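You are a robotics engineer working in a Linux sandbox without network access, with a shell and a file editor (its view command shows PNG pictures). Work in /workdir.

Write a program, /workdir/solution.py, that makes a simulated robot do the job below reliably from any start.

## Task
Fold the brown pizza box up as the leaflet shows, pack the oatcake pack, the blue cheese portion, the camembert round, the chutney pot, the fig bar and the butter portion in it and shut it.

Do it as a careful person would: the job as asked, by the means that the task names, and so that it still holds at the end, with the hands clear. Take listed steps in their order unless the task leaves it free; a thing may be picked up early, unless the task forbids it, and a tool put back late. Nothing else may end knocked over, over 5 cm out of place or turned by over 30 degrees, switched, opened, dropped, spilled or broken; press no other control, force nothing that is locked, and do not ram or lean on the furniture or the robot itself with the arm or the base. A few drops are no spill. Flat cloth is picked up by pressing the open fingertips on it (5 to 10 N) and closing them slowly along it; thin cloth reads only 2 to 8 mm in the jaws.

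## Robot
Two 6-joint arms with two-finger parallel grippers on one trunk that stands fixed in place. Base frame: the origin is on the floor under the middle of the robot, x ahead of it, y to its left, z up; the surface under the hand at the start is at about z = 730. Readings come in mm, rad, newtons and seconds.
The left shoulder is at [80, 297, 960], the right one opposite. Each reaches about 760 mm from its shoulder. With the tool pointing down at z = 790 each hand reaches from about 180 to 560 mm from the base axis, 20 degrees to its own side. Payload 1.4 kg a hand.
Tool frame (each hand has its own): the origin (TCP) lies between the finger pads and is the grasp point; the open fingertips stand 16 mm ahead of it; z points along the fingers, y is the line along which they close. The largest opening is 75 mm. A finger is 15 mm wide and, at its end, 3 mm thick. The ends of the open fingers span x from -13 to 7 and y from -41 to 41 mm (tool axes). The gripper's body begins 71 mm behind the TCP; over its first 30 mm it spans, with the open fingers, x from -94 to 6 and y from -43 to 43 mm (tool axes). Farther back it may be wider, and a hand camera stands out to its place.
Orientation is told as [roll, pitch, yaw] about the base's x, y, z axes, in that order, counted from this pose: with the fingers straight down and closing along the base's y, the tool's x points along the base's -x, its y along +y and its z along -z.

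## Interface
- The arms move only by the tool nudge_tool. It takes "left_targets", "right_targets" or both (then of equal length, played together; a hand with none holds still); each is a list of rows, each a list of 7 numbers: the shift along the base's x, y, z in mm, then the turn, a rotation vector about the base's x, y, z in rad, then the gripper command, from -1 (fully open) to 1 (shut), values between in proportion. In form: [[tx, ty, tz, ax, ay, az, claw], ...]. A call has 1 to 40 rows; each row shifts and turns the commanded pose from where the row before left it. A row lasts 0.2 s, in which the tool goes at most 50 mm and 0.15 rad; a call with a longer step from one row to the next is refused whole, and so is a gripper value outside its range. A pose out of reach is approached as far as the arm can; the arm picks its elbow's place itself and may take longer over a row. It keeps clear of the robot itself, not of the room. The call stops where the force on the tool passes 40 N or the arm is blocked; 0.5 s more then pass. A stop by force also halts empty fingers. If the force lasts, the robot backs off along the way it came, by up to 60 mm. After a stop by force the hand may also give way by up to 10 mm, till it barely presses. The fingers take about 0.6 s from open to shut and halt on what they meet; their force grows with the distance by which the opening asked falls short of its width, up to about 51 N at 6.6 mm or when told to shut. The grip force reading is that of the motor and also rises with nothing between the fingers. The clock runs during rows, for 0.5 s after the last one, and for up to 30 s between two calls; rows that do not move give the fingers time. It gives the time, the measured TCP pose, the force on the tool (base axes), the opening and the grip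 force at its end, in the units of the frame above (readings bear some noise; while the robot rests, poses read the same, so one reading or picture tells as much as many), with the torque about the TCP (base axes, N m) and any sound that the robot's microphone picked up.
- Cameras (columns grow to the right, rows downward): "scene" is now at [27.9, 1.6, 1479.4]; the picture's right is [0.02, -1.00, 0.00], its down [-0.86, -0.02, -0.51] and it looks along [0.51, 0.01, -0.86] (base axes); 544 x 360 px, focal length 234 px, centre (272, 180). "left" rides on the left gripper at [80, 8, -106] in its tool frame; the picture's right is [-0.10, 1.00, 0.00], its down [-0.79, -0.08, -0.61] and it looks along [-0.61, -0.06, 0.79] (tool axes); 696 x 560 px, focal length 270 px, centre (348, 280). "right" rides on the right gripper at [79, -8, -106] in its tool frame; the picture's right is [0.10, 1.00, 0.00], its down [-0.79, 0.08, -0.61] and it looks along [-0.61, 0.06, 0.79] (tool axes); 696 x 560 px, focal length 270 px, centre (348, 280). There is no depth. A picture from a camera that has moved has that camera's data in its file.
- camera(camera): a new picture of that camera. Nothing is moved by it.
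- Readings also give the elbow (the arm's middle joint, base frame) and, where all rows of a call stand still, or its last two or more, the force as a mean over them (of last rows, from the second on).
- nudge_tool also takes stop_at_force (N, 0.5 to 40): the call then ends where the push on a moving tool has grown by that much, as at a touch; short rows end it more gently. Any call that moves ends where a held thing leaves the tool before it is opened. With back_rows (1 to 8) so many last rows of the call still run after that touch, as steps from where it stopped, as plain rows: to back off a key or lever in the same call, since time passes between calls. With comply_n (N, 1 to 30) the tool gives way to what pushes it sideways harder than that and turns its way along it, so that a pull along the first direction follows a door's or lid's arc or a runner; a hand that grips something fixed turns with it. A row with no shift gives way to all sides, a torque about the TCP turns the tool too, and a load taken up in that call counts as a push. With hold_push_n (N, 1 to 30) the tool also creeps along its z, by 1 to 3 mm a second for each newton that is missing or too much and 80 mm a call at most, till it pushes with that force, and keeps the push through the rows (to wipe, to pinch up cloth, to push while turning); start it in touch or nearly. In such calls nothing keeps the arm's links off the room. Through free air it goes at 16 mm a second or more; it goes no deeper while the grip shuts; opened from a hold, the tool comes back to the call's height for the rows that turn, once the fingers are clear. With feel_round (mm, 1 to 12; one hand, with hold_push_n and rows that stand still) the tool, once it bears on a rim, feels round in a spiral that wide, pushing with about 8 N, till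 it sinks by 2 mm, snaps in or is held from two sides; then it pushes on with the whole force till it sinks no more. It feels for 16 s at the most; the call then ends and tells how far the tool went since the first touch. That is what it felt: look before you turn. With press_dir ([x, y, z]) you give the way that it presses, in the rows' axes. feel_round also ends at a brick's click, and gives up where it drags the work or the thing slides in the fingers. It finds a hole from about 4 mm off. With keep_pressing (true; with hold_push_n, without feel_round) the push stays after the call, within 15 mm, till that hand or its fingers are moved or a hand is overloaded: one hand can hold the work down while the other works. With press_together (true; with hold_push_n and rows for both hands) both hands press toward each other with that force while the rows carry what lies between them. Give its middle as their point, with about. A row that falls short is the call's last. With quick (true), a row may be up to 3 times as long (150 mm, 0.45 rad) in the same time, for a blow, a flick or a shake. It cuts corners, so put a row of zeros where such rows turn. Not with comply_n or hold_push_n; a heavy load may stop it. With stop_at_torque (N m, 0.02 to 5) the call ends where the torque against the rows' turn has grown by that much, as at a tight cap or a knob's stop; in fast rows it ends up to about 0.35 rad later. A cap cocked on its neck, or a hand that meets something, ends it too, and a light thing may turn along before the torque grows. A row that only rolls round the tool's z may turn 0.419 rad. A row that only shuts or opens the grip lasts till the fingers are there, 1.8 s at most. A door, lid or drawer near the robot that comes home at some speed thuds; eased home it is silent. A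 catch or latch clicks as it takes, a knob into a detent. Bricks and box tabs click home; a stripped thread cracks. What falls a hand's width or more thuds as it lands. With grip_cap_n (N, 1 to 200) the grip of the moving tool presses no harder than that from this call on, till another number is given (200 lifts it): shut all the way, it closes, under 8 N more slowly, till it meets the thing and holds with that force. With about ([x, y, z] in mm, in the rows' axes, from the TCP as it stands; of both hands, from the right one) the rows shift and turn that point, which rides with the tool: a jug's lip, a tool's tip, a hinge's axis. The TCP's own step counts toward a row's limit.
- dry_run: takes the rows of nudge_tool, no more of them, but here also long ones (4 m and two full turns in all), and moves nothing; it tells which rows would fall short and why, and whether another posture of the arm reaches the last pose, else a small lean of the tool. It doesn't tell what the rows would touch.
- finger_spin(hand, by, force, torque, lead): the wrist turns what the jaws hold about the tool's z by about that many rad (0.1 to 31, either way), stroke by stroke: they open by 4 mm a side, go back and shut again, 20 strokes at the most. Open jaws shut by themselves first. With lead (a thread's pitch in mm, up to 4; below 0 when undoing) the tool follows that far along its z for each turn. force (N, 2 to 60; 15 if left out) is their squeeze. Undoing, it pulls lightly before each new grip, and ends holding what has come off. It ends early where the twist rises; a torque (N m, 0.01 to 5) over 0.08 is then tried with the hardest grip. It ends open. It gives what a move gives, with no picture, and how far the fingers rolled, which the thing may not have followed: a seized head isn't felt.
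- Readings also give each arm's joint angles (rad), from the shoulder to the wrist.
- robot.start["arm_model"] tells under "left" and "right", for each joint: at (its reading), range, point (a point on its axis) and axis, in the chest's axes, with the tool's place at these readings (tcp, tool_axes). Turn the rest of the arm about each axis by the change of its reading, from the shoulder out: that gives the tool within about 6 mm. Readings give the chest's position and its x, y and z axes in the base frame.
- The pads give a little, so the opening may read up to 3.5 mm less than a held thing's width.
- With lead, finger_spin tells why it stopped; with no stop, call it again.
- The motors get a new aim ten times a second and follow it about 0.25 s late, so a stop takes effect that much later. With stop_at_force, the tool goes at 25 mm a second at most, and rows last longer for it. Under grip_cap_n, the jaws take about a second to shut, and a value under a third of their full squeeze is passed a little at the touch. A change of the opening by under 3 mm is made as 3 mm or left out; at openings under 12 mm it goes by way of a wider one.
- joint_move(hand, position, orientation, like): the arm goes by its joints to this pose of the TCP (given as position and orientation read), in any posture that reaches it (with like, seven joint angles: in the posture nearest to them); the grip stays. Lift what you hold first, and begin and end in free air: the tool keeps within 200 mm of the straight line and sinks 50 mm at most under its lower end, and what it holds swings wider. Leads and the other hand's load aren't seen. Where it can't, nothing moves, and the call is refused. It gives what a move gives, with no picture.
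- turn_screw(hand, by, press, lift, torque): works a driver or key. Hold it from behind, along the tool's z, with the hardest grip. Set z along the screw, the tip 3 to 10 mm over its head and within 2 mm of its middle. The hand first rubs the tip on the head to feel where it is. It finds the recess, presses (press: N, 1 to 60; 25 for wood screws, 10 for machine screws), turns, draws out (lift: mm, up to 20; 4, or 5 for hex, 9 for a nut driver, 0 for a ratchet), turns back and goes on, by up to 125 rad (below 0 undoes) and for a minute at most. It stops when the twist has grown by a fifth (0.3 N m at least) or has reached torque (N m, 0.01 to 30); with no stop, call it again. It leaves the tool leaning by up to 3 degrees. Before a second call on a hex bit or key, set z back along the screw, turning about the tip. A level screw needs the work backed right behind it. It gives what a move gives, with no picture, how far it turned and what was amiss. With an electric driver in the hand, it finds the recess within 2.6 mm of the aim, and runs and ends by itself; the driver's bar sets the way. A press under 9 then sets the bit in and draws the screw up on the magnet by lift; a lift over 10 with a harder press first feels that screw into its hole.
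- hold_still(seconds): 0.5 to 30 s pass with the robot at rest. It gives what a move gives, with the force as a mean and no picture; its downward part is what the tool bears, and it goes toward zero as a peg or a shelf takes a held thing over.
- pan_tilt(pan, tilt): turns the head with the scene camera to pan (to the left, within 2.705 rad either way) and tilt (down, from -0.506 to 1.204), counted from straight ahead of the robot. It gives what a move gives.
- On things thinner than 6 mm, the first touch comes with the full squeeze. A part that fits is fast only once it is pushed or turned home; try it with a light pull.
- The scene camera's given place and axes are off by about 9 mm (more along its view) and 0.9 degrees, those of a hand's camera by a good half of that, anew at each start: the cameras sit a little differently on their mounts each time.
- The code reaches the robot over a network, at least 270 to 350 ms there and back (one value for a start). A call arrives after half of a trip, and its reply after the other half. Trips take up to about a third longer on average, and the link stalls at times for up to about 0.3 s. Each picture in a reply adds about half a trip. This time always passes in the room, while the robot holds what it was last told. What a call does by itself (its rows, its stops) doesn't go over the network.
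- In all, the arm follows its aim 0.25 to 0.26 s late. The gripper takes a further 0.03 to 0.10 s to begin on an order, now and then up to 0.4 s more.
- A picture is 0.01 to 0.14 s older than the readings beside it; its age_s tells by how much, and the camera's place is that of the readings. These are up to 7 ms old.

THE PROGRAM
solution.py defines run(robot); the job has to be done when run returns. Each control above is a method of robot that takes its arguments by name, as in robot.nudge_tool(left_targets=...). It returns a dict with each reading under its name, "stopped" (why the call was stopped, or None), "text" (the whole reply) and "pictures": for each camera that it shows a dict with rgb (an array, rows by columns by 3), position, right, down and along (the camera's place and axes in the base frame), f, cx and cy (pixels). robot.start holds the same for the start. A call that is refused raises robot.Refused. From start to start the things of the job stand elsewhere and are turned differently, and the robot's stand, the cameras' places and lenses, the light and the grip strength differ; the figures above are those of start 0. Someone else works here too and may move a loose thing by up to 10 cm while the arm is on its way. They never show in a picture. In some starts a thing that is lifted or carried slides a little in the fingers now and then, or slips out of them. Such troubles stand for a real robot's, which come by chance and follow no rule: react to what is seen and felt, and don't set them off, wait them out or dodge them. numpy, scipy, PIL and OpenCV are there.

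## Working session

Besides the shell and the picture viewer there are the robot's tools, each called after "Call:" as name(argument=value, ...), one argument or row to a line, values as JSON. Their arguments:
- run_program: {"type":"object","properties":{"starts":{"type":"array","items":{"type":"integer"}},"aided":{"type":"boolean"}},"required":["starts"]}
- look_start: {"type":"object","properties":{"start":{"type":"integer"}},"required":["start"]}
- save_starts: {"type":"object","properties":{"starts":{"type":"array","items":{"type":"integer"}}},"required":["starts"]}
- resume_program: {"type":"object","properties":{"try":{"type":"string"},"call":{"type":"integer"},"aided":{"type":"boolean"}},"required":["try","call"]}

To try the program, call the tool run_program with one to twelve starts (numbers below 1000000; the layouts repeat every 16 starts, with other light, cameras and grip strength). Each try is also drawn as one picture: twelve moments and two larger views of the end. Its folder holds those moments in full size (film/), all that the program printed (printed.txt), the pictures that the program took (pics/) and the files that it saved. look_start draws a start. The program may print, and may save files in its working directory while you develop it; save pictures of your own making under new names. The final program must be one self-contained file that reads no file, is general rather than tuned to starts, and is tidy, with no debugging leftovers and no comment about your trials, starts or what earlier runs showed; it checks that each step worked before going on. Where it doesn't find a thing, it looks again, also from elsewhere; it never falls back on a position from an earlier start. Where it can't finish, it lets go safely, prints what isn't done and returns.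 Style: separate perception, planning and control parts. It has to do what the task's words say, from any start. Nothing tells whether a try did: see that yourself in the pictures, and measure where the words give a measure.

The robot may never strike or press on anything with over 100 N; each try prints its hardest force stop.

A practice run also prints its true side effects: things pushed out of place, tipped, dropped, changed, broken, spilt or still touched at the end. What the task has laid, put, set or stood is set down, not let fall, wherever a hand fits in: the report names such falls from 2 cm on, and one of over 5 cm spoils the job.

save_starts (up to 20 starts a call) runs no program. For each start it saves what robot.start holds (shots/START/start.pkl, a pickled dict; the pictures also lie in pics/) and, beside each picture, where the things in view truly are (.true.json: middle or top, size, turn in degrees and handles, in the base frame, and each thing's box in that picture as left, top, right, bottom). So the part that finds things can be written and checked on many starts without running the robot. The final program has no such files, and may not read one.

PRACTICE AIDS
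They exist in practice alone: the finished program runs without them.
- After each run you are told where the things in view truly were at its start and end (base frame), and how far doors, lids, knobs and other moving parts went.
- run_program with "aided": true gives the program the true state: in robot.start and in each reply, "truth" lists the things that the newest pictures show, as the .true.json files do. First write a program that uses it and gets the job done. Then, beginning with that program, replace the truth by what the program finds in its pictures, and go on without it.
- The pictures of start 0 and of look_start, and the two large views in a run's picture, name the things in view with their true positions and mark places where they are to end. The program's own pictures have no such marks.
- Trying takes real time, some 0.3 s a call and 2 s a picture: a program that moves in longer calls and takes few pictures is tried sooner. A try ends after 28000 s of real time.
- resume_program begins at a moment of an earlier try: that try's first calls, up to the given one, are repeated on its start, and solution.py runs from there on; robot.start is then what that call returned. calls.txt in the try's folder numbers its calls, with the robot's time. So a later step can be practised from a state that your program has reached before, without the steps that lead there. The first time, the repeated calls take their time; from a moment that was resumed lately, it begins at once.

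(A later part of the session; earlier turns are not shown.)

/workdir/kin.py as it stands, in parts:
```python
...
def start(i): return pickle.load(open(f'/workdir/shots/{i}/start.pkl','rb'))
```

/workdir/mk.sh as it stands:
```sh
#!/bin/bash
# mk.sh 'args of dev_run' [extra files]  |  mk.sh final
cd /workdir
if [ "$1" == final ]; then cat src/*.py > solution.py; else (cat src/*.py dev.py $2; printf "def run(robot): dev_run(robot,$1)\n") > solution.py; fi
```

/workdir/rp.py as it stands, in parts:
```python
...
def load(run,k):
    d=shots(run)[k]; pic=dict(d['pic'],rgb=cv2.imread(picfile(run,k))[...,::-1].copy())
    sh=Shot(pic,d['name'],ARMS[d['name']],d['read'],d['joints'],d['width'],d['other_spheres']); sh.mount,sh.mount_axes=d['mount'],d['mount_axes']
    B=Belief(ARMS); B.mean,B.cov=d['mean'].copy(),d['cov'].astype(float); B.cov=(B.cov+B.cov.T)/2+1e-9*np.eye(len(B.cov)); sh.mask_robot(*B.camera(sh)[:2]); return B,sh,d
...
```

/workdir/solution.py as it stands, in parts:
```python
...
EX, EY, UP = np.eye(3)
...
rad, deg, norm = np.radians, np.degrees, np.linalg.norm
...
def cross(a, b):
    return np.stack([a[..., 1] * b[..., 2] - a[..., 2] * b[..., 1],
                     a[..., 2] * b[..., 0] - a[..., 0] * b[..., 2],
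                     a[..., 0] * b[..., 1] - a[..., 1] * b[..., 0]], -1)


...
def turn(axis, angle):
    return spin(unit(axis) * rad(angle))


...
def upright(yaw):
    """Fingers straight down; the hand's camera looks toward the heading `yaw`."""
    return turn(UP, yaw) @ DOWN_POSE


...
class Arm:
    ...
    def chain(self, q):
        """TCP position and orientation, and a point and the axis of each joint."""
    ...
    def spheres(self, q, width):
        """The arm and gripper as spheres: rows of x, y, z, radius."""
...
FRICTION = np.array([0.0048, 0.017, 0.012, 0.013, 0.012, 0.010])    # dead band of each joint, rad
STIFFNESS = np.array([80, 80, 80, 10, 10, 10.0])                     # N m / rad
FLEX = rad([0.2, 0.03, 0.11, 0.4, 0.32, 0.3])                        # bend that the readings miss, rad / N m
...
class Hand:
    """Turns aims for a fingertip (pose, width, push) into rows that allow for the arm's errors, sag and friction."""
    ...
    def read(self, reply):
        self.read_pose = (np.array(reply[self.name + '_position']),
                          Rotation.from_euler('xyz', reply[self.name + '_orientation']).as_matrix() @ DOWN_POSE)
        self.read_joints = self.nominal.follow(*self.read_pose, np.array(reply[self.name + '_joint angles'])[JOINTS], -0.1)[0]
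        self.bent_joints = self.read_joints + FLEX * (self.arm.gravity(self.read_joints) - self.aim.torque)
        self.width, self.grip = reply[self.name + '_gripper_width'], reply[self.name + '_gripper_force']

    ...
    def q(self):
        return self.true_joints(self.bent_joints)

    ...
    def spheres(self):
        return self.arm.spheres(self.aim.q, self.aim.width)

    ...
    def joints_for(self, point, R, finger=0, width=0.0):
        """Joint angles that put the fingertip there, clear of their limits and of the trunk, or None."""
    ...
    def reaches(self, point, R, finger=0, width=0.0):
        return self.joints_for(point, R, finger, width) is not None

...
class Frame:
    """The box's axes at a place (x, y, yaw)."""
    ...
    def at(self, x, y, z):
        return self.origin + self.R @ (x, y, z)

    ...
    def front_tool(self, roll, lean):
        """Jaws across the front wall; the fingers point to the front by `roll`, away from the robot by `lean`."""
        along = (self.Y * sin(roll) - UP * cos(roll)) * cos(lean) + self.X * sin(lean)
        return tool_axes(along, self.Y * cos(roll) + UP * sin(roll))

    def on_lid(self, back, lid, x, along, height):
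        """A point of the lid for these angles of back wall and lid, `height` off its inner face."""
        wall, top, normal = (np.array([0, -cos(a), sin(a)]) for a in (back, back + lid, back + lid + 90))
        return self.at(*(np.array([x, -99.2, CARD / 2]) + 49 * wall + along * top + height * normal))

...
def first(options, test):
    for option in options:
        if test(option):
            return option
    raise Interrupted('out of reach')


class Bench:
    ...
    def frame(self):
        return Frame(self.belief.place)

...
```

```bash
cd /workdir; for s in 128 129 130 131 132 133 134 135 136 137 140 141; do echo "== $s $(grep ' site' runs/064_start$s/log.txt)"; awk '/^#/{st=$2" "$3" "$4" "$5} /^ >/{o=$2} /EXTRA/ && !/heard/{ $1=""; print st,"|",o,"|",$0}' runs/064_start$s/log.txt | cut -c1-140; done | head -90; sed -n 1,80p fake2.py
```

```text
== 128  site 290 638 53
== 129  site 242 585 -59
== 130  site 344 726 123
raise the back wall | regain |  381 the right forearm leant on something, up to 4 N
== 131  site 242 560 69
== 132  site 340 650 77
== 133  site 194 543 56
== 134  site 342 692 -11
raise the back wall | regain |  317 the right forearm leant on something, up to 5 N
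raise the back wall | regain |  318 the right forearm leant on something, up to 5 N
== 135  site 340 674 34
== 136  site 290 623 51
== 137  site 240 602 -54
raise the back wall | regain |  289 the right forearm leant on something, up to 6 N
raise the back wall | regain |  290 the right forearm leant on something, up to 7 N
raise the back wall | regain |  291 the left forearm leant on something, up to 6 N
pack the foods n=294 | stow |  364 left hand out of reach, approached as far as the arm can row 12 (row 12: the arm can't take that pose fro
== 140  site 340 696 95
== 141  site 268 555 65
"""kinematic stand-in: happy path of the plan, flags unreachable poses, near collisions"""
import sys,os,pickle,numpy as np
sys.path.insert(0,'/workdir'); from lay import truth
G={}; exec(compile(open('/workdir/solution.py').read(),'solution.py','exec'),G); globals().update({k:v for k,v in G.items() if not k.startswith('__')})
EDGE={i:342 for i in(0,2,4,6,7,12,14,15,8)}
AIM={}; KEEP=[]; CUR=dict(left=None,right=None); _add=Hand.add_row
def add_row(h,q,lead=1.0): _add(h,q,lead); AIM[id(h.rows[-1])]=q; KEEP.append(h.rows[-1])
Hand.add_row=add_row
class Fake:
    class Refused(Exception): pass
    def __init__(s,i):
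        s.start=pickle.load(open(f'/workdir/shots/{i}/start.pkl','rb')); s.r={k:v for k,v in s.start.items() if k!='pictures'}; s.A={h:Arm(s.start,h) for h in('left','right')}
        s.p={h:np.array(s.r[h+'_position']) for h in s.A}; s.R={h:Rotation.from_euler('xyz',s.r[h+'_orientation']).as_matrix()@DOWN_POSE for h in s.A}; s.q={h:np.array(s.r[h+'_joint angles'])[JOINTS] for h in s.A}; s.t=0; s.said=set()
    def flag(s,k,*a):
        if (k,G['D'].n) not in s.said: s.said.add((k,G['D'].n)); G['D'].log('  !!',k,G['D'].n,*a)
    def nudge_tool(s,left_targets=None,right_targets=None,**kw):
        R={h:r for h,r in(('left',left_targets),('right',right_targets)) if r}; n=len(next(iter(R.values()))); assert 1<=n<=40 and all(len(r)==n for r in R.values()); H={h.name:h for h in G['D'].bench.body.hands}
        for k in range(n):
            for h,rows in R.items():
                r=rows[k]; assert norm(r[:3])<=50 and norm(r[3:6])<=.15 and abs(r[6])<=1
                s.p[h]=s.p[h]+r[:3]; s.R[h]=spin(r[3:6])@s.R[h]; s.q[h],e=s.A[h].follow(s.p[h],s.R[h],s.q[h]); s.r[h+'_gripper_width']=(1-r[6])*37.5
                if e>4: s.flag('SHORT',h,round(e))
                S=s.A[h].spheres(s.q[h],40)[12:]; g=(np.hypot(np.maximum(S[:,0]-135,0),np.maximum(abs(S[:,2]-845)-45,0))-S[:,3]).min()
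                if g<16: s.flag('PLATE',h,round(g))
            for h in R: CUR[h]=AIM.get(id(R[h][k]),CUR[h])
            g=clearance(*[H[h].arm.spheres(CUR[h],s.r[h+'_gripper_width']) for h in s.A]) if all(v is not None for v in CUR.values()) else 99
            if g<12: s.flag('ARMGAP',round(g))
        for h in R:
            p,Rr=s.A[h].pose(H[h].aim.plain-H[h].aim.torque/STIFFNESS)
            s.r[h+'_position']=list(p); s.r[h+'_orientation']=list(Rotation.from_matrix(Rr@DOWN_POSE).as_euler('xyz')); s.r[h+'_joint angles']=list(np.insert(s.q[h],2,0))
            if H[h].aim.squeeze: s.r[h+'_gripper_width']=H[h].aim.width
        s.t+=n*.2+.85; s.r['time_s']=s.t
        return dict(s.r,stopped=None,**({'heard':'click, click'} if kw.get('grip_cap_n')==12 else {}))
    def hold_still(s,seconds): s.t+=seconds+.3; s.r['time_s']=s.t; return dict(s.r,stopped=None)
    def joint_move(s,**k): return s.hold_still(1)
    def camera(s,camera): s.t+=.5; return dict(pictures=s.start['pictures'])
i=int(sys.argv[1]); T=truth(i); b=T['brown pizza box']
def find(B,*a):
    if not G['D'].bench.located: B.reset(B.PLACE,[*b['centre'][:2],b['yaw']%360-180],(2,2,1))
    return True
def track(B,shot,unknown=None,doubtful=()):
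    if unknown and 'inner' in unknown: B.set_angle('inner',B.angle('inner'),1)
    if unknown and 'lid' in unknown: B.set_angle('lid',max(B.angle('lid'),81),1)
    return True
def seek(f,shot,camera,spots):
    p=f.place if f in G['D'].packer.packed else np.r_[T[f.name]['centre'][:2],T[f.name]['yaw']+90]
    return p,float(norm(spots-p[:2],axis=1).min()<8)
Belief.find,Belief.track,Food.seek=find,track,seek; Shot.mask_robot=lambda *a:0; G['shows_food']=lambda *a:False; BANDS=[20,0]; G['shadow_band']=lambda *a:BANDS.pop(0); _t=Folder.tuck_flap; TK=[0,1]; Folder.tuck_flap=lambda s,l:(_t(s,l),TK.pop(0))[1]; G['lower_edge']=lambda *a:(0,0.); G['table_edge']=lambda v:EDGE.get(i,242)
os.makedirs(f'/tmp/fake/start{i}',exist_ok=True); os.chdir(f'/tmp/fake/start{i}'); G['run'](Fake(i))
```

```bash
cd /workdir; ./mk.sh final; cat > /tmp/g1.py <<'E'
import pickle,numpy as np
exec(open('/workdir/solution.py').read())
st=pickle.load(open('/workdir/shots/0/start.pkl','rb'))
L,Rr=Hand('left',st),Hand('right',st)
def front_pose(frame,hand,points,roll,least=6):
    a=first(range(least,70,2),lambda a:all(hand.reaches(p,frame.front_tool(roll,a-2)) for p in points)); return frame.front_tool(roll,a),a
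for nm,pl in (('128',(418,-88,-1)),('130',(452,-90,-1)),('134',(453,-145,-1)),('137',(418,-192,-1)),('129',(418,-186,-1)),('135',(452,-103,-1))):
    F=Frame(pl); pt=F.at(-5,95,26); RL,a=front_pose(F,L,(pt,pt+55*UP),-2); SL=L.arm.spheres(L.joints_for(pt,RL),9)
    out=[]
    for along,h,g in ((152,29,24),(135,31,24),(120,31,24),(135,31,18),(100,31,18),(80,31,18),(80,31,10),(60,31,5)):
        angle=88; pivot=F.on_lid(.95*angle,.05*angle,-91,along,h)
        R=first((turn(F.X,r)@upright(pl[2]+90) for r in np.arange(90-g-angle,-40,-3)),lambda R:Rr.reaches(pivot+10*R[:,2],R))
        SR=Rr.arm.spheres(Rr.joints_for(pivot+10*R[:,2],R),3)
        d=norm(SL[:,None,:3]-SR[:,:3],axis=2)-SL[:,None,3]-SR[:,3]; i,k=np.unravel_index(d.argmin(),d.shape)
        out.append(f'{along}/{g}:{d.min():.0f}(L{i},R{k},{deg(np.arcsin(R[:,2]@F.Y)):.0f})')
    print(nm,a,*out)
E
python3 /tmp/g1.py; grep -h -A6 "leant" runs/064_start130/log.txt | cut -c1-170 | head; grep -h "leant" runs/06[23]*/log.txt | wc -l;  grep "leant" runs/06[23]*/log.txt | cut -c1-120
```

```text
128 6 152/24:9(L12,R15,-22) 135/24:2(L12,R15,-22) 120/24:-0(L12,R15,-22) 135/18:18(L12,R15,-16) 100/18:13(L12,R15,-16) 80/18:11(L12,R16,-16) 80/10:28(L13,R15,-8) 60/5:40(L13,R15,-3)
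130 6 152/24:10(L12,R15,-22) 135/24:2(L12,R15,-22) 120/24:-1(L12,R15,-22) 135/18:20(L12,R15,-16) 100/18:13(L12,R15,-16) 80/18:12(L12,R16,-16) 80/10:29(L13,R15,-8) 60/5:41(L13,R15,-3)
134 10 152/24:12(L13,R15,-22) 135/24:2(L13,R15,-22) 120/24:-3(L13,R15,-22) 135/18:19(L13,R15,-16) 100/18:7(L13,R15,-16) 80/18:6(L13,R15,-16) 80/10:26(L13,R15,-8) 60/5:40(L13,R15,-3)
137 14 152/24:9(L13,R15,-22) 135/24:-2(L13,R15,-22) 120/24:-7(L13,R15,-22) 135/18:18(L13,R15,-16) 100/18:5(L13,R15,-16) 80/18:4(L13,R15,-16) 80/10:26(L16,R15,-8) 60/5:34(L16,R15,-3)
129 12 152/24:11(L13,R15,-22) 135/24:0(L13,R15,-22) 120/24:-5(L13,R15,-22) 135/18:19(L13,R15,-16) 100/18:7(L13,R15,-16) 80/18:5(L13,R15,-16) 80/10:27(L13,R15,-8) 60/5:38(L16,R15,-3)
135 6 152/24:13(L12,R15,-22) 135/24:4(L12,R15,-22) 120/24:1(L12,R15,-22) 135/18:22(L12,R15,-16) 100/18:14(L13,R15,-16) 80/18:13(L13,R15,-16) 80/10:29(L13,R15,-8) 60/5:41(L13,R15,-3)
  EXTRA 381 the right forearm leant on something, up to 4 N 
  381 1082s R(-90 -91 196) e(1 -6 2) r(-1 1 1) f(-1 2 2) w3 g18 | inner=98 lid=8 [456 -96 -1 t2]
  382 1095s L(-5 95 28) e(-0 0 2) r(0 -0 -0) f(0 -0 -12) w9 g53 R(-90 -90 196) e(1 -5 2) r(-1 0 0) f(-0 2 1) w2 g18 |  [456 -95 -1 t2]
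  383 1099s R(-90 -191 186) e(1 5 -2) r(1 -0 1) f(-1 -0 3) w26 g0 | NW=84 [455 -95 -1 t1]
  384 1102s L(-1 90 77) e(4 -5 1) r(-1 -1 0) f(-0 0 -0) w40 g0 |  [455 -96 -1]
# raise the back wall n=384 t=1102 cpu=23
  385 1106s R(-149 -121 149) e(1 -1 -1) r(0 0 -0) f(-0 0 -2) w60 g0 |  [455 -96 -1]
12
runs/062_start103/log.txt:  EXTRA 381 the left forearm leant on something, up to 8 N 
runs/062_start103/log.txt:  EXTRA 382 the left forearm leant on something, up to 8 N 
runs/062_start104/log.txt:  EXTRA 350 the left forearm leant on something, up to 4 N 
runs/062_start106/log.txt:  EXTRA 409 the left forearm leant on something, up to 8 N 
runs/062_start99/log.txt:  EXTRA 387 the left forearm leant on something, up to 7 N 
runs/062_start99/log.txt:  EXTRA 388 the left forearm leant on something, up to 6 N 
runs/063_start113/log.txt:  EXTRA 280 the right forearm leant on something, up to 4 N 
runs/063_start118/log.txt:  EXTRA 312 the right forearm leant on something, up to 4 N 
runs/063_start118/log.txt:  EXTRA 313 the right forearm leant on something, up to 5 N 
runs/063_start121/log.txt:  EXTRA 301 the right forearm leant on something, up to 7 N 
runs/063_start121/log.txt:  EXTRA 302 the right forearm leant on something, up to 5 N 
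runs/063_start121/log.txt:  EXTRA 303 the left forearm leant on something, up to 4 N 
```

```bash
cd /workdir; cat > /tmp/g1.py <<'E'
import pickle,numpy as np
exec(open('/workdir/solution.py').read())
st=pickle.load(open('/workdir/shots/0/start.pkl','rb'))
L,Rr=Hand('left',st),Hand('right',st)
def front_pose(frame,hand,points,roll,least=6):
    a=first(range(least,70,2),lambda a:all(hand.reaches(p,frame.front_tool(roll,a-2)) for p in points)); return frame.front_tool(roll,a),a
for nm,pl in (('128',(418,-88,-1)),('134',(453,-145,-1)),('137',(418,-192,-1))):
  for x,least,roll in ((-5,6,-2),(30,6,-2),(60,6,-2),(-5,20,-2),(-5,30,-2),(-5,40,-2),(30,30,-2),(-5,6,-7),(-40,6,-2),(-40,0,-2)):
    F=Frame(pl); pt=F.at(x,95,26); RL,a=front_pose(F,L,(pt,pt+55*UP),roll,least); SL=L.arm.spheres(L.joints_for(pt,RL),9)
    out=[]
    for along,h,g in ((152,29,24),(152,32,24),(160,32,24),(140,32,24),(152,32,30),(140,32,20)):
        angle=88; pivot=F.on_lid(.95*angle,.05*angle,-91,along,h)
        R=first((turn(F.X,r)@upright(pl[2]+90) for r in np.arange(90-g-angle,-40,-3)),lambda R:Rr.reaches(pivot+10*R[:,2],R))
        SR=Rr.arm.spheres(Rr.joints_for(pivot+10*R[:,2],R),3)
        d=norm(SL[:,None,:3]-SR[:,:3],axis=2)-SL[:,None,3]-SR[:,3]; i,k=np.unravel_index(d.argmin(),d.shape)
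        out.append(f'{along}/{g}:{d.min():.0f}(L{i},R{k})')
    print(nm,x,roll,a,*out)
  print(SL[[10,11,12,13,14,15,16],:3].round(),SR[[13,14,15,16],:3].round())
E
python3 /tmp/g1.py
```

```text
128 -5 -2 6 152/24:9(L12,R15) 152/24:6(L12,R15) 160/24:10(L12,R15) 140/24:2(L12,R15) 152/30:-9(L12,R15) 140/20:13(L12,R15)
128 30 -2 6 152/24:25(L11,R15) 152/24:22(L11,R15) 160/24:25(L11,R15) 140/24:20(L11,R15) 152/30:7(L11,R15) 140/20:31(L11,R15)
128 60 -2 8 152/24:36(L11,R15) 152/24:33(L11,R15) 160/24:36(L11,R15) 140/24:30(L11,R15) 152/30:19(L11,R15) 140/20:41(L11,R15)
128 -5 -2 20 152/24:-1(L13,R15) 152/24:-4(L13,R15) 160/24:2(L13,R15) 140/24:-11(L13,R15) 152/30:-24(L13,R15) 140/20:2(L13,R15)
128 -5 -2 30 152/24:7(L16,R22) 152/24:4(L16,R22) 160/24:6(L16,R22) 140/24:-1(L16,R15) 152/30:-12(L13,R15) 140/20:7(L16,R22)
128 -5 -2 40 152/24:9(L15,R22) 152/24:6(L15,R22) 160/24:12(L15,R22) 140/24:-1(L15,R22) 152/30:-5(L15,R22) 140/20:6(L15,R22)
128 30 -2 30 152/24:9(L13,R15) 152/24:7(L13,R15) 160/24:13(L13,R15) 140/24:-1(L13,R15) 152/30:-14(L13,R15) 140/20:13(L13,R15)
128 -5 -7 6 152/24:22(L12,R15) 152/24:19(L12,R15) 160/24:22(L12,R15) 140/24:15(L12,R15) 152/30:3(L12,R15) 140/20:27(L12,R15)
128 -40 -2 6 152/24:-2(L13,R15) 152/24:-4(L12,R15) 160/24:-1(L12,R15) 140/24:-11(L13,R15) 152/30:-22(L12,R15) 140/20:1(L13,R15)
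128 -40 -2 0 152/24:3(L12,R15) 152/24:0(L12,R15) 160/24:4(L12,R15) 140/24:-5(L12,R15) 152/30:-17(L12,R15) 140/20:7(L12,R15)
[[ 332.   85. 1065.]
 [ 362.   62. 1047.]
 [ 392.   38. 1030.]
 [ 423.   14. 1012.]
 [ 424.   13.  938.]
 [ 459.  -15.  939.]
 [ 455.  -11.  976.]] [[ 339.  -59. 1144.]
 [ 327.  -69. 1071.]
 [ 361.  -40. 1062.]
 [ 363.  -38. 1099.]]
134 -5 -2 10 152/24:12(L13,R15) 152/24:10(L13,R15) 160/24:15(L13,R15) 140/24:3(L13,R15) 152/30:-6(L13,R15) 140/20:15(L13,R15)
134 30 -2 18 152/24:17(L13,R15) 152/24:15(L13,R15) 160/24:20(L13,R15) 140/24:9(L13,R15) 152/30:-1(L13,R15) 140/20:20(L13,R15)
134 60 -2 24 152/24:25(L13,R15) 152/24:23(L13,R15) 160/24:28(L13,R15) 140/24:17(L13,R15) 152/30:7(L12,R15) 140/20:28(L13,R15)
134 -5 -2 20 152/24:4(L13,R15) 152/24:2(L13,R15) 160/24:7(L13,R15) 140/24:-6(L13,R15) 152/30:-19(L13,R15) 140/20:8(L13,R15)
134 -5 -2 30 152/24:6(L16,R22) 152/24:3(L16,R22) 160/24:5(L16,R22) 140/24:0(L15,R22) 152/30:-6(L16,R15) 140/20:7(L16,R22)
134 -5 -2 40 152/24:8(L15,R22) 152/24:6(L15,R22) 160/24:12(L15,R22) 140/24:-2(L15,R22) 152/30:-5(L15,R22) 140/20:6(L15,R22)
134 30 -2 30 152/24:15(L13,R15) 152/24:13(L13,R15) 160/24:18(L13,R15) 140/24:5(L13,R15) 152/30:-9(L13,R15) 140/20:19(L13,R15)
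134 -5 -7 6 152/24:31(L13,R15) 152/24:28(L13,R15) 160/24:33(L13,R15) 140/24:23(L13,R15) 152/30:12(L12,R15) 140/20:34(L13,R15)
134 -40 -2 6 152/24:2(L13,R15) 152/24:-0(L13,R15) 160/24:5(L13,R15) 140/24:-8(L13,R15) 152/30:-19(L13,R15) 140/20:5(L13,R15)
134 -40 -2 2 152/24:8(L13,R15) 152/24:7(L13,R15) 160/24:12(L13,R15) 140/24:-0(L13,R15) 152/30:-10(L13,R15) 140/20:11(L13,R15)
[[ 356.   41. 1032.]
 [ 387.   14. 1026.]
 [ 418.  -14. 1020.]
 [ 450.  -41. 1014.]
 [ 452.  -44.  940.]
 [ 486.  -73.  942.]
 [ 481.  -69.  979.]] [[ 373. -120. 1144.]
 [ 362. -126. 1071.]
 [ 401. -104. 1064.]
 [ 402. -103. 1101.]]
137 -5 -2 14 152/24:9(L13,R15) 152/24:7(L13,R15) 160/24:12(L13,R15) 140/24:-0(L13,R15) 152/30:-12(L13,R15) 140/20:13(L13,R15)
137 30 -2 20 152/24:18(L13,R15) 152/24:16(L13,R15) 160/24:21(L13,R15) 140/24:9(L13,R15) 152/30:-2(L13,R15) 140/20:21(L13,R15)
137 60 -2 26 152/24:26(L13,R15) 152/24:24(L13,R15) 160/24:29(L13,R15) 140/24:18(L13,R15) 152/30:7(L13,R15) 140/20:30(L13,R15)
137 -5 -2 20 152/24:7(L13,R15) 152/24:5(L13,R15) 160/24:10(L13,R15) 140/24:-3(L13,R15) 152/30:-16(L13,R15) 140/20:11(L13,R15)
137 -5 -2 30 152/24:3(L16,R22) 152/24:-0(L16,R22) 160/24:2(L16,R22) 140/24:-3(L15,R22) 152/30:-6(L15,R22) 140/20:3(L16,R22)
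137 -5 -2 40 152/24:7(L15,R22) 152/24:5(L15,R22) 160/24:10(L16,R22) 140/24:-3(L15,R22) 152/30:-6(L15,R22) 140/20:4(L15,R22)
137 30 -2 30 152/24:18(L13,R15) 152/24:15(L13,R15) 160/24:18(L16,R22) 140/24:8(L13,R15) 152/30:-6(L13,R15) 140/20:19(L16,R22)
137 -5 -7 8 152/24:30(L13,R15) 152/24:28(L13,R15) 160/24:32(L13,R15) 140/24:22(L13,R15) 152/30:11(L13,R15) 140/20:34(L13,R15)
137 -40 -2 6 152/24:4(L13,R15) 152/24:2(L13,R15) 160/24:7(L13,R15) 140/24:-5(L13,R15) 152/30:-17(L13,R15) 140/20:8(L13,R15)
137 -40 -2 6 152/24:4(L13,R15) 152/24:2(L13,R15) 160/24:7(L13,R15) 140/24:-5(L13,R15) 152/30:-17(L13,R15) 140/20:8(L13,R15)
[[ 318.    8. 1037.]
 [ 345.  -23. 1030.]
 [ 372.  -54. 1023.]
 [ 400.  -85. 1016.]
 [ 404.  -90.  942.]
 [ 434. -124.  946.]
 [ 428. -117.  983.]] [[ 337. -168. 1145.]
 [ 327. -173. 1071.]
 [ 368. -154. 1065.]
 [ 368. -154. 1102.]]
```

```bash
cd /workdir; cat > /tmp/g2.py <<'E'
import pickle,numpy as np
exec(open('/workdir/solution.py').read())
st=pickle.load(open('/workdir/shots/0/start.pkl','rb'))
L,Rr=Hand('left',st),Hand('right',st)
def front_pose(frame,hand,points,roll,least=6):
    a=first(range(least,70,2),lambda a:all(hand.reaches(p,frame.front_tool(roll,a-2)) for p in points)); return frame.front_tool(roll,a),a
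np.set_printoptions(precision=1,suppress=True)
for nm,pl in (('128',(418,-88,-1)),('134',(453,-145,-1)),('137',(418,-192,-1))):
    F=Frame(pl); R,a=front_pose(F,L,[F.at(0,y,z) for y in (75,135) for z in (38,110)],-60)
    pt=F.at(0,92,95); q=L.joints_for(pt,R); p,R,P,A=L.arm.chain(q); J=(cross(A,pt-P)/1000)@F.R
    C=J.T@np.diag(FLEX+1/STIFFNESS)@J*1000
    print(nm,a,q.round(2),'\n',C,'\n dead',(abs(J)*FRICTION[:,None]).sum(0)*1000, C@[0,-6,-.7],C@[0,-4.5,-1.8],C@[0,-2.2,-.8])
for nm,pl in (('128',(418,-88,-1)),('134',(453,-145,-1)),('137',(418,-192,-1))):
  for x in (-5,15):
    F=Frame(pl); pt=F.at(x,95,26); RL,a=front_pose(F,L,(pt,pt+55*UP),-2); SL=L.arm.spheres(L.joints_for(pt,RL),9)
    out=[]
    for along,h,g,angle in ((152,29,24,88),(142,32,24,88),(142,32,24,84),(142,32,24,82),(142,32,24,80),(142,32,22,82)):
        pivot=F.on_lid(.95*angle,.05*angle,-91,along,h)
        R=first((turn(F.X,r)@upright(pl[2]+90) for r in np.arange(90-g-angle,-40,-3)),lambda R:Rr.reaches(pivot+10*R[:,2],R))
        SR=Rr.arm.spheres(Rr.joints_for(pivot+10*R[:,2],R),3)
        d=norm(SL[:,None,:3]-SR[:,:3],axis=2)-SL[:,None,3]-SR[:,3]; i,k=np.unravel_index(d.argmin(),d.shape)
        out.append(f'{along}/{g}/{angle}:{d.min():.0f}')
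    print(nm,x,a,*out)
E
python3 /tmp/g2.py
```

```text
128 6 [ 0.3  0.7  1.9 -0.1  0.7  0.7] 
 [[ 6.8  1.1  1.3]
 [ 1.1  2.9 -1.8]
 [ 1.3 -1.8  5.6]] 
 dead [10.7  5.2 12.9] [ -7.5 -16.4   7. ] [-7.3 -9.9 -1.9] [-3.5 -5.  -0.5]
134 6 [ 0.4  0.9  1.6 -0.1  0.7  0.8] 
 [[ 7.2  1.4  1.6]
 [ 1.4  3.5 -2.1]
 [ 1.6 -2.1  6.7]] 
 dead [10.5  5.9 14.7] [ -9.8 -19.5   7.9] [ -9.4 -11.9  -2.7] [-4.4 -6.  -0.8]
137 6 [ 0.6  0.8  1.7 -0.2  0.8  0.9] 
 [[ 7.7  1.2  1.8]
 [ 1.2  3.3 -2.5]
 [ 1.8 -2.5  7.2]] 
 dead [10.5  6.5 15.2] [ -8.4 -18.3  10.2] [ -8.6 -10.5  -1.6] [-4.1 -5.3 -0.2]
128 -5 6 152/24/88:9 142/24/88:3 142/24/84:26 142/24/82:39 142/24/80:51 142/22/82:45
128 15 6 152/24/88:19 142/24/88:13 142/24/84:35 142/24/82:46 142/24/80:58 142/22/82:52
134 -5 10 152/24/88:12 142/24/88:4 142/24/84:27 142/24/82:39 142/24/80:51 142/22/82:45
134 15 16 152/24/88:13 142/24/88:5 142/24/84:28 142/24/82:40 142/24/80:53 142/22/82:47
137 -5 14 152/24/88:9 142/24/88:1 142/24/84:26 142/24/82:39 142/24/80:53 142/22/82:46
137 15 18 152/24/88:13 142/24/88:5 142/24/84:30 142/24/82:43 142/24/80:57 142/22/82:50
```

```bash
cd /workdir; cat src/b_see.py
```

```text
# ==================================================================================== perception

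def edge_samples(spacing=12.0):
    """Points along all cut edges and creases of the blank."""
    rows = []
    for index, panel in enumerate(PANELS.values()):
        corners = panel.outline
        winding = np.sign(cross(corners, np.roll(corners, -1, 0))[:, 2].sum())
        for k, (a, b) in enumerate(zip(corners, np.roll(corners, -1, 0))):
            count, along = int(round(norm(b - a) / spacing)), unit(b - a)
            for t in (np.arange(count) + 0.5) / max(count, 1):
                point, crease = a + (b - a) * t, k == len(corners) - 1
                joined = any(child.parent == panel.name and abs((point - child.hinge) @ child.out) < 0.7
                             and abs(along @ child.out) < 0.1 for child in PANELS.values())
                if panel.parent and not joined:
                    rows.append([index, crease, *point, *along, *(winding * cross(along, UP))])
    rows = np.array(rows)
    return rows[:, 0].astype(int), rows[:, 1] > 0, rows[:, 2:5], rows[:, 5:8], rows[:, 8:11]


EDGE_PANEL, EDGE_IS_CREASE, EDGE_POINT, EDGE_ALONG, EDGE_OUT = edge_samples()
HULLS = [cv2.convexHull(p.outline[:, :2].astype('f4'))[:, 0] for p in PANELS.values()]


class Camera:
    def __init__(self, picture, position, axes):
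        self.f, self.centre = picture['f'], np.array([picture['cx'], picture['cy']]) - 0.5
        self.position, self.axes = position, axes

    def project(self, points):
        local = (points - self.position) @ self.axes
        depth = np.maximum(local[..., 2:], 1e-3)
        return self.centre + self.f * local[..., :2] / depth, depth[..., 0]

    def on_plane(self, pixels, height):
        rays = np.concatenate([(pixels - self.centre) / self.f, np.ones_like(pixels[..., :1])], -1) @ self.axes.T
        return self.position + rays * (height - self.position[2]) / np.minimum(rays[..., 2:], -1e-3)


class Shot:
    """A hand camera's picture, with the arm's state and a mask of what the robot doesn't cover."""

    def __init__(self, picture, name, arm, read, joints, width, other_spheres):
        self.picture, self.name, self.joints = picture, name, joints
        self.rgb = np.asarray(picture['rgb'])
        self.smooth = cv2.GaussianBlur(self.rgb.astype('f4'), (0, 0), 0.8)
        self.grey = cv2.GaussianBlur(np.log(self.rgb.astype('f4').mean(2) + 6), (0, 0), 0.7)
        self.colours = np.log(self.smooth + 12)
        self.colours -= 0.6 * self.colours.mean(2, keepdims=True)
        p, R = arm.pose(read)
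        axes = Rotation.from_matrix(np.array([picture[k] for k in ('right', 'down', 'along')]).T).as_matrix()
        self.mount, self.mount_axes = R.T @ (picture['position'] - p), R.T @ axes
        self.width, self.other_spheres = width, other_spheres
        self.clear = self.hsv = None

    def mask_robot(self, camera, tool):
        """Mark what the robot covers, and take the colour cast out by its dark grey fingers."""
        fingers = np.array([(7, s * (self.width / 2 + y), z) for s in (-1, 1) for y in (2, 4, 6) for z in range(-45, 0, 5)])
        cast = (np.median(lookup(self.smooth, camera.project(tool[0] + fingers @ tool[1].T)[0]), 0) + 4) * (0.97, 1, 1.04)
        self.hsv = cv2.cvtColor((self.smooth * cast.mean() / cast / 255).astype('f4'), cv2.COLOR_RGB2HSV)
        covered = np.zeros(self.grey.shape, 'u1')
        parts = [[(x, y, z) for x in (-94, 10) for y in (-56, 56) for z in (-66, -135)]]
        for s in (-1, 1):
            parts.append([(x, s * (self.width / 2 + y), z) for z, low, thick in ((16, -6, 3), (-15, -30, 10), (-65, -94, 32))
                          for x in (low, 7) for y in (0, thick)])
        for part in parts:
            pixels, _ = camera.project(tool[0] + np.array(part) @ tool[1].T)
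            cv2.fillConvexPoly(covered, cv2.convexHull(np.clip(pixels, -5e3, 5e3).astype('i4')), 1)
        for (u, v), depth, radius in zip(*camera.project(self.other_spheres[:, :3]), self.other_spheres[:, 3]):
            if depth > 40 and max(abs(u), abs(v)) < 5e3:
                cv2.circle(covered, (int(u), int(v)), int(1.2 * radius * camera.f / depth), 1, -1)
        self.clear = cv2.erode(1 - covered, np.ones((15, 15)), borderValue=0).astype('f4')


def lookup(image, pixels):
    flat = np.clip(pixels, -9, 5e3).astype('f4').reshape(len(pixels), -1, 2)
    values = cv2.remap(image, flat, None, cv2.INTER_LINEAR, borderMode=cv2.BORDER_REPLICATE)
    return values.reshape(pixels.shape[:-1] + image.shape[2:])


def spots_around(centre, reach, step=5.0):
    offsets = np.arange(-reach, reach + step / 2, step)
    return np.array([(centre[0] + x, centre[1] + y) for x in offsets for y in offsets])


def fingertip_offset(shot, camera, finger):
    """How many pixels a dark fingertip shows off its place for a camera in the tool frame, and how clearly."""
    outline = np.array([(-32, 0.7, -15), (-8, 0.7, 16), (5, 1.2, 16), (5, 3.2, 16), (5, 5.7, 0), (5, 8.7, -15)])
    corners = camera.project((outline + [0, shot.width / 2, 0]) * [1, finger, 1])[0]
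    sides, offset = np.diff(corners, axis=0), np.zeros(2)
    points = (corners[:-1] + sides * np.linspace(0.1, 0.9, 7)[:, None, None]).reshape(-1, 2)
    normals = np.tile(sides[:, ::-1] * [finger, -finger] / norm(sides, axis=1)[:, None], (7, 1))
    for reach, step in ((30, 1), (1, 0.2)):
        offsets = spots_around(offset, reach, step)
        inner, outer = (lookup(shot.grey, points + offsets[:, None] + k * normals) for k in (-1.5, 1.5))
        contrast = np.maximum(outer - inner, 0)
        scores = (contrast / (contrast + 0.5)).mean(1)
        offset = offsets[scores.argmax()]
    return offset, scores.max()


def hidden_by_box(points, eye, turns, shifts, own=-1, ignore=()):
    """Which points have a panel between them and the eye."""
    hidden = np.zeros(len(points), bool)
    for k, hull in enumerate(HULLS):
        if NAMES[k] not in ignore:
            local, start = (points - shifts[k]) @ turns[k], (eye - shifts[k]) @ turns[k]
            height = (local[:, 2] - CARD / 2) * np.sign(start[2] - CARD / 2)
            share = (CARD / 2 - start[2]) / np.where(height < 0, local[:, 2] - start[2], 1)
            crossing = start[:2] + (local[:, :2] - start[:2]) * share[:, None]
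            sides, offsets = np.roll(hull, -1, 0) - hull, crossing[:, None] - hull
            inside = (sides[:, 0] * offsets[..., 1] - sides[:, 1] * offsets[..., 0]) / norm(sides, axis=1) > 0.3
            hidden |= (height < -1) & inside.all(1) & (own != k)
    return hidden


class Edges:
    """The box's edges as a camera would see them, and the traces of edges in the picture across each."""

    def __init__(self, camera, place, angles, ignore=(), only=None):
        self.camera = camera
        self.turns, self.shifts = turns, shifts = panel_poses(place, angles)
        R, angle = turns[EDGE_PANEL], np.asarray(angles)[EDGE_PANEL]
        middle, along, out = (np.einsum('nij,nj->ni', R, v) for v in (EDGE_POINT, EDGE_ALONG, EDGE_OUT))
        middle += shifts[EDGE_PANEL]
        sight = camera.position - middle
        face = np.sign((sight * R[:, :, 2]).sum(1))
        inset = EDGE_IS_CREASE * (face > 0) * CARD / 2 * np.tan(rad(np.clip(angle, 0, 120) / 2))
        points = middle + R[:, :, 2] * (face * CARD / 2)[:, None] - out * inset[:, None]
        wanted = np.array([n not in ignore and (only is None or rides_on(n, only)) for n in NAMES])[EDGE_PANEL]
        lifted = points + R[:, :, 2] * face[:, None] * 0.5 - out * EDGE_IS_CREASE[:, None]
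        keep = wanted & (camera.project(points)[1] > 25)
        keep[keep] = ~hidden_by_box(lifted[keep], camera.position, turns, shifts, EDGE_PANEL[keep], ignore)
        self.panel, self.points, self.along = EDGE_PANEL[keep], points[keep], along[keep]
        self.soft = (EDGE_IS_CREASE & (angle < 14))[keep]
        self.pixels, self.depth = camera.project(self.points)
        self.stroke = camera.project(self.points + self.along)[0] - self.pixels
        across = camera.project(self.points + out[keep])[0] - self.pixels
        self.normal = self.stroke[:, ::-1] * [1, -1] / (norm(self.stroke, axis=1)[:, None] + 1e-9)
        scale = (across * self.normal).sum(1)
        self.normal *= np.where(scale < 0, -1, 1)[:, None]
        self.step = np.where(self.soft, np.clip(0.55 * abs(scale), 0.45, 1.5), 0.6)
        cut_face_seen = (sight * out).sum(1) > 0.25 * norm(sight, axis=1)
        self.darkens = (cut_face_seen & ~EDGE_IS_CREASE)[keep]
        self.telling = (np.minimum(abs((sight * R[:, :, 2]).sum(1)) / norm(sight, axis=1) / 0.2, 1) * ~EDGE_IS_CREASE)[keep]

    def trace(self, shot, reach):
        """Peaks of edge strength (0 to 1) within `reach` steps to either side of each sample."""
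        offsets = np.arange(-reach - 16, reach + 17)
        line = self.pixels[:, None] + self.normal[:, None] * (self.step[:, None] * offsets)[..., None]
        length = norm(self.stroke, axis=1, keepdims=True) + 1e-9
        taps = (self.stroke * np.clip(6 * length, 3, 14) / length)[:, None] * np.linspace(-1, 1, 9)[:, None]
        profile = lookup(shot.grey, line[:, :, None] + taps[:, None]).mean(2)
        clear = lookup(shot.clear, line) > 0.5
        slope = gaussian_filter1d(profile, 1.7, order=1) * 6
        sharp = abs(slope) - 0.7 * abs(gaussian_filter1d(profile, 8, order=1)) * 6
        sharp *= np.where(self.darkens[:, None] & (slope > 0), 0.25, 1)
        valley = gaussian_filter1d(profile, 8) - gaussian_filter1d(profile, 3.2)
        valley -= 2.5 * abs(gaussian_filter1d(profile, 6, order=1))
        strength = np.where(self.soft[:, None], valley / 0.012, sharp / 0.05)
        peak = (strength > np.roll(strength, 1, 1)) & (strength >= np.roll(strength, -1, 1)) & (strength > 0) & clear
        self.peaks = (peak * strength ** 2 / (1 + strength ** 2))[:, 16:-16]
        self.clear = clear[:, 16:-16]
        return self

    def support(self, blur):
        """For each sample and offset: how much edge lies near, and where its middle is."""
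        offsets = np.arange(self.peaks.shape[1]) - self.peaks.shape[1] // 2
        weight, moment = (gaussian_filter1d(v, blur, mode='constant') * blur * 2.5 for v in (self.peaks, self.peaks * offsets))
        return weight, moment / (weight + 1e-9)

    def gradient(self):
        """How many steps each sample moves across itself for a twist (turn, shift) of its panel."""
        camera = self.camera
        slant = ((self.pixels - camera.centre) * self.normal).sum(1, keepdims=True)
        push = np.c_[camera.f * self.normal, -slant] @ camera.axes.T / (self.depth * self.step)[:, None]
        return np.c_[cross(self.points, push), push]


def evidence(weight, clear):
    """Log odds that a sample lies on an edge of the box."""
    return np.log(0.35 + 2.6 * np.minimum(weight, 1)) * clear


def twists(points, axes):
    return np.c_[axes, cross(points, axes)]


class Belief:
    """Gaussian estimate of the arms' errors, the box's place and its creases.

    For each arm: joint offsets (6) and gains (6), tilt and shift of its foot (6), turn and shift of its
    camera (6). JITTER is the error of a single picture's camera pose."""

    ARM = {'right': slice(0, 24), 'left': slice(24, 48)}
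    PLACE, ANGLES, JITTER = slice(48, 51), slice(51, 51 + len(NAMES)), slice(-6, None)

    def __init__(self, arms):
        self.arms = arms
        self.jitter = np.array([rad(0.15)] * 3 + [0.5] * 3)
        self.cov = np.diag(np.r_[np.ones(51), np.full(len(NAMES), 1e-3), self.jitter] ** 2)
        self.mean = np.zeros(len(self.cov))
        for name, where in self.ARM.items():
            arm = arms[name]
            p, _, points, axes = arm.chain(arm.solve(arm.middle, DOWN_POSE))
            root = np.diag(np.r_[rad([0.9] * 3 + [2.6] * 3), [0.009] * 6, rad([0.3, 0.5, 0.3]), [3.5] * 3, [rad(0.4)] * 3, [4.5] * 3])
            root[15:18, :6] = -cross(axes, p - points).T @ root[:6, :6]
            self.cov[where, where] = root @ root.T
            self.mean[where][13] = rad(-0.8)
        self.random, self.mount_checks = np.random.default_rng(0), dict.fromkeys(arms, 0)

    place = property(lambda self: self.mean[self.PLACE])
    angles = property(lambda self: self.mean[self.ANGLES])

    def true_arm(self, name, mean=None):
        """The arm as it truly stands, with the offsets and gains of its joints."""
        errors = (self.mean if mean is None else mean)[self.ARM[name]]
        return self.arms[name].moved(errors[12:15], errors[15:18]), errors[:6].copy(), errors[6:12].copy()

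    def angle(self, name):
        return self.angles[NAMES.index(name)]

    def reset(self, where, values, spread):
        self.mean[where] = values
        self.cov[where, :] = self.cov[:, where] = 0
        index = np.arange(len(self.mean))[where]
        self.cov[index, index] = np.square(spread)

    def set_angle(self, name, value, spread):
        self.reset(self.ANGLES.start + NAMES.index(name), value, spread)

    def loosen(self, shift, yaw):
        """The box may have moved by about this much."""
        self.cov[self.PLACE, self.PLACE] += np.diag([shift, shift, yaw]) ** 2

    def camera(self, shot, mean=None):
        """The camera's estimated pose, the tool's, and the twists of the camera by the state's parts."""
        mean = self.mean if mean is None else mean
        mount = mean[self.ARM[shot.name]][18:] + mean[self.JITTER]
        arm, offsets, gains = self.true_arm(shot.name, mean)
        swing = shot.joints - arm.home
        p, R, points, axes = arm.chain(shot.joints + offsets + gains * swing)
        camera = Camera(shot.picture, p + R @ (shot.mount + mount[3:]), R @ spin(mount[:3]) @ shot.mount_axes)
        joints, still = twists(points, axes), np.zeros((3, 3))
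        moves = np.r_[joints, joints * swing[:, None], twists(arm.middle, np.eye(3)), np.c_[still, np.eye(3)],
                      twists(camera.position, R.T), np.c_[still, R.T]]
        return camera, (p, R), moves

    def check_mount(self, shot):
        """Learn how a camera sits on its hand from where its first pictures show the open fingertips."""
        def camera(mount):
            return Camera(shot.picture, shot.mount + mount[3:], spin(mount[:3]) @ shot.mount_axes)

        if shot.width < 55 or self.mount_checks[shot.name] >= 6:
            return
        where = np.arange(len(self.mean))[self.ARM[shot.name]][18:]
        for finger in (-1, 1):
            mount, tip, J = self.mean[where], tip_offset(finger, shot.width) + 5 * EX, np.zeros((2, len(self.mean)))
            offset, quality = fingertip_offset(shot, camera(mount), finger)
            pixels = np.array([camera(mount + step).project(tip)[0] for step in np.eye(7, 6, -1) * 1e-4])
            J[:, where] = (pixels[1:] - pixels[0]).T / 1e-4
            weight = np.linalg.inv(J @ self.cov @ J.T + 3 * np.eye(2))
            if quality > 0.45 and offset @ weight @ offset < 16:
                gain = self.cov @ J.T @ weight
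                self.mean, self.cov = self.mean + gain @ offset, self.cov - gain @ J @ self.cov
                self.mount_checks[shot.name] += 1

    def jacobian(self, shot, edges, mean):
        gradient, moves = edges.gradient(), self.camera(shot, mean)[2]
        J = np.zeros((len(gradient), len(mean)))
        J[:, self.ARM[shot.name]] = -gradient @ moves.T
        J[:, self.JITTER] = -gradient @ moves[18:].T
        J[:, self.PLACE] = np.c_[gradient[:, 3:5], gradient @ rad(twists(edges.shifts[:1], UP[None])[0])]
        hinges, axes = (np.einsum('nij,nj->ni', edges.turns, [getattr(p, k) for p in PANELS.values()]) for k in ('hinge', 'axis'))
        creases = gradient @ rad(twists(hinges + edges.shifts, axes)).T * RIDES[edges.panel]
        J[:, self.ANGLES.start + 1:self.ANGLES.stop] = creases[:, 1:]
        return J

    def match(self, shot, mean, spread, tries, ignore=()):
        """Slide the edge model onto the picture from many starting points around `mean`.

        `spread` scales their scatter. Gives the best one's score, state and covariance, and the share of
        the edges in view that were found."""
        edges = Edges(self.camera(shot, mean)[0], mean[self.PLACE], mean[self.ANGLES], ignore)
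        if len(edges.points) < 10:
            return -np.inf, mean, self.cov, 0.0
        root = np.linalg.cholesky(self.cov + 1e-12 * np.eye(len(mean)))
        J = self.jacobian(shot, edges, mean) @ root
        inside = (abs(edges.pixels - edges.camera.centre) < edges.camera.centre + 20).all(1)
        basis = np.linalg.svd(J * inside[:, None], full_matrices=False)[2][:12]
        A, prior = J @ basis.T, np.linalg.solve(root, self.mean - mean)
        width = np.median(norm(A[inside], axis=1)) * spread if inside.any() else 0
        reach = int(np.clip(4 * width, 14, 130))
        edges.trace(shot, reach)
        states = self.random.normal(size=(tries, len(basis))) * spread * (np.arange(tries) > 0)[:, None]
        rows, outer = np.arange(len(A)), (A[:, :, None] * A[:, None]).reshape(len(A), -1)
        for blur in np.repeat([b for b in (12, 7, 4) if b < 0.6 * width] + [2.5, 1.7], 3):
            weight, middle = edges.support(blur)
            index = np.clip(np.rint(states @ A.T).astype(int) + reach, 0, 2 * reach)
            trust = weight[rows, index] / (weight[rows, index] + 0.25) / (blur + 1) ** 2 * inside
            information = (trust @ outer).reshape(tries, len(basis), -1) + np.eye(len(basis))
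            states = np.linalg.solve(information, ((trust * middle[rows, index]) @ A + basis @ prior)[..., None])[..., 0]
        index = np.clip(np.rint(states @ A.T).astype(int) + reach, 0, 2 * reach)
        scores = evidence(weight[rows, index], edges.clear[rows, index]).sum(1) - ((states - basis @ prior) ** 2).sum(1)
        best = scores.argmax()
        state = prior + basis.T @ (states[best] - basis @ prior)
        cov = root @ (np.eye(len(mean)) + basis.T @ (np.linalg.inv(information[best]) - np.eye(len(basis))) @ basis) @ root.T
        seen = edges.clear[rows, index[best]]
        found = (weight[rows, index[best]][seen] > 0.3).sum() / max(seen.sum(), 25)
        return scores[best], mean + root @ state, cov, found

    def settle(self, shot, mean, spread=1.2, tries=150, ignore=()):
        for k in range(3):
            score, mean, cov, found = self.match(shot, mean, spread * (1, 0.25, 0)[k], (tries, 20, 1)[k], ignore)
        return score, mean, cov, found

    def accept(self, score, mean, cov, found):
        if found < 0.55 or score < 8:
            return False
        self.mean, self.cov = mean, cov
        self.reset(self.JITTER, 0, self.jitter)
        for arm in self.ARM.values():
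            self.cov[arm, arm] += np.diag([rad(0.02)] * 6 + [0] * 9 + [0.1] * 3 + [0] * 6) ** 2
        return True

    def rough_places(self, shot, xs, ys, yaws, ignore, count=4):
        """The likeliest places of the box on a grid, by the picture's edges of each direction."""
        maps = []
        for heading in np.arange(12) * 15:
            u, v = np.meshgrid(np.arange(-9, 10), np.arange(-9, 10))
            along, across = u * cos(heading) + v * sin(heading), v * cos(heading) - u * sin(heading)
            bell = np.exp(-along ** 2 / 40 - across ** 2 / 4.5)
            kernels = (bell * across, bell * (across ** 2 - (bell * across ** 2).sum() / bell.sum()))
            step, valley = (cv2.filter2D(shot.grey, -1, (2 * k / abs(k).sum()).astype('f4')) for k in kernels)
            for strength in (abs(step) / 0.05, np.maximum(valley - 0.5 * abs(step), 0) / 0.02):
                near = cv2.dilate(strength ** 2 / (1 + strength ** 2) * shot.clear, np.ones((9, 9)))
                maps.append((near - cv2.GaussianBlur(near, (0, 0), 16)) * shot.clear)
        maps, camera, results = np.array(maps), self.camera(shot)[0], []
        shifts = np.array([(x, y, 0) for x in xs for y in ys])
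        for yaw in yaws:
            edges = Edges(camera, (xs.mean(), ys.mean(), yaw), self.angles, ignore)
            points = edges.points[::2] + (shifts - shifts.mean(0))[:, None]
            pixels = camera.project(points)[0]
            stroke = camera.project(points + edges.along[::2])[0] - pixels
            layer = np.rint(deg(np.arctan2(stroke[..., 1], stroke[..., 0])) / 15).astype(int) % 12 * 2 + edges.soft[::2]
            u, v = np.clip(pixels, 0, np.array(shot.grey.shape[::-1]) - 1).astype(int).T
            results.append(np.c_[shifts[:, :2], np.full(len(shifts), yaw), maps[layer.T, v, u].sum(0)])
        results, places = np.concatenate(results), []
        for _ in range(count):
            places.append(results[results[:, 3].argmax(), :3])
            results = results[(abs(results[:, :3] - places[-1]) > (20, 20, 7)).any(1)]
        return places

    def find(self, shot, xs, ys, yaws, doubtful=()):
        """Search a wide area for the box; tells whether it was found."""
        shot.mask_robot(*self.camera(shot)[:2])
        results, mean, cov, ignore = [], self.mean, self.cov, riders(doubtful)
        for place in self.rough_places(shot, xs, ys, yaws, ignore):
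            self.mean, self.cov = mean.copy(), cov.copy()
            self.reset(self.PLACE, place, (25, 25, 5))
            results.append(self.settle(shot, self.mean, 0.6, 400, ignore))
        self.mean, self.cov = mean, cov
        return self.accept(*max(results, key=lambda r: r[0]))

    def scan(self, shot, mean, name, angles):
        """The angle at which a panel's cut edges fit the picture best, and their evidence; a view edge on counts little."""
        camera, scores = self.camera(shot, mean)[0], []
        for angle in angles:
            trial = mean[self.ANGLES].copy()
            trial[NAMES.index(name)] = angle
            edges = Edges(camera, mean[self.PLACE], trial, only=name)
            scores.append(edges.telling @ evidence(edges.trace(shot, 8).support(3.0)[0][:, 8], edges.clear[:, 8]) if len(edges.points) else 0)
        return angles[np.argmax(scores)], max(scores)

    def track(self, shot, unknown=None, doubtful=()):
        """Update from a picture; tells whether the box was recognised.

        `unknown` maps panels to the range in which their angle is sought; `doubtful` ones are left out."""
        shot.mask_robot(*self.camera(shot)[:2])
        ignore, cov = riders([*(unknown or {}), *doubtful]), self.cov.copy()
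        fit = self.settle(shot, self.mean, ignore=ignore)
        if fit[3] < 0.72:
            self.loosen(20, 5)
            wider = self.settle(shot, self.mean, 1.0, 600, ignore)
            if wider[0] > fit[0] + 8:
                fit = wider
            else:
                self.cov = cov
        if unknown and fit[3] > 0.45:
            mean = fit[1]
            for name, (low, high) in unknown.items():
                angle, _ = self.scan(shot, mean, name, np.linspace(low, high, 47))
                self.set_angle(name, angle, 4)
                mean[self.ANGLES.start + NAMES.index(name)] = angle
            fit = self.settle(shot, mean, 0.1, 20, riders(doubtful))
        return self.accept(*fit)
```

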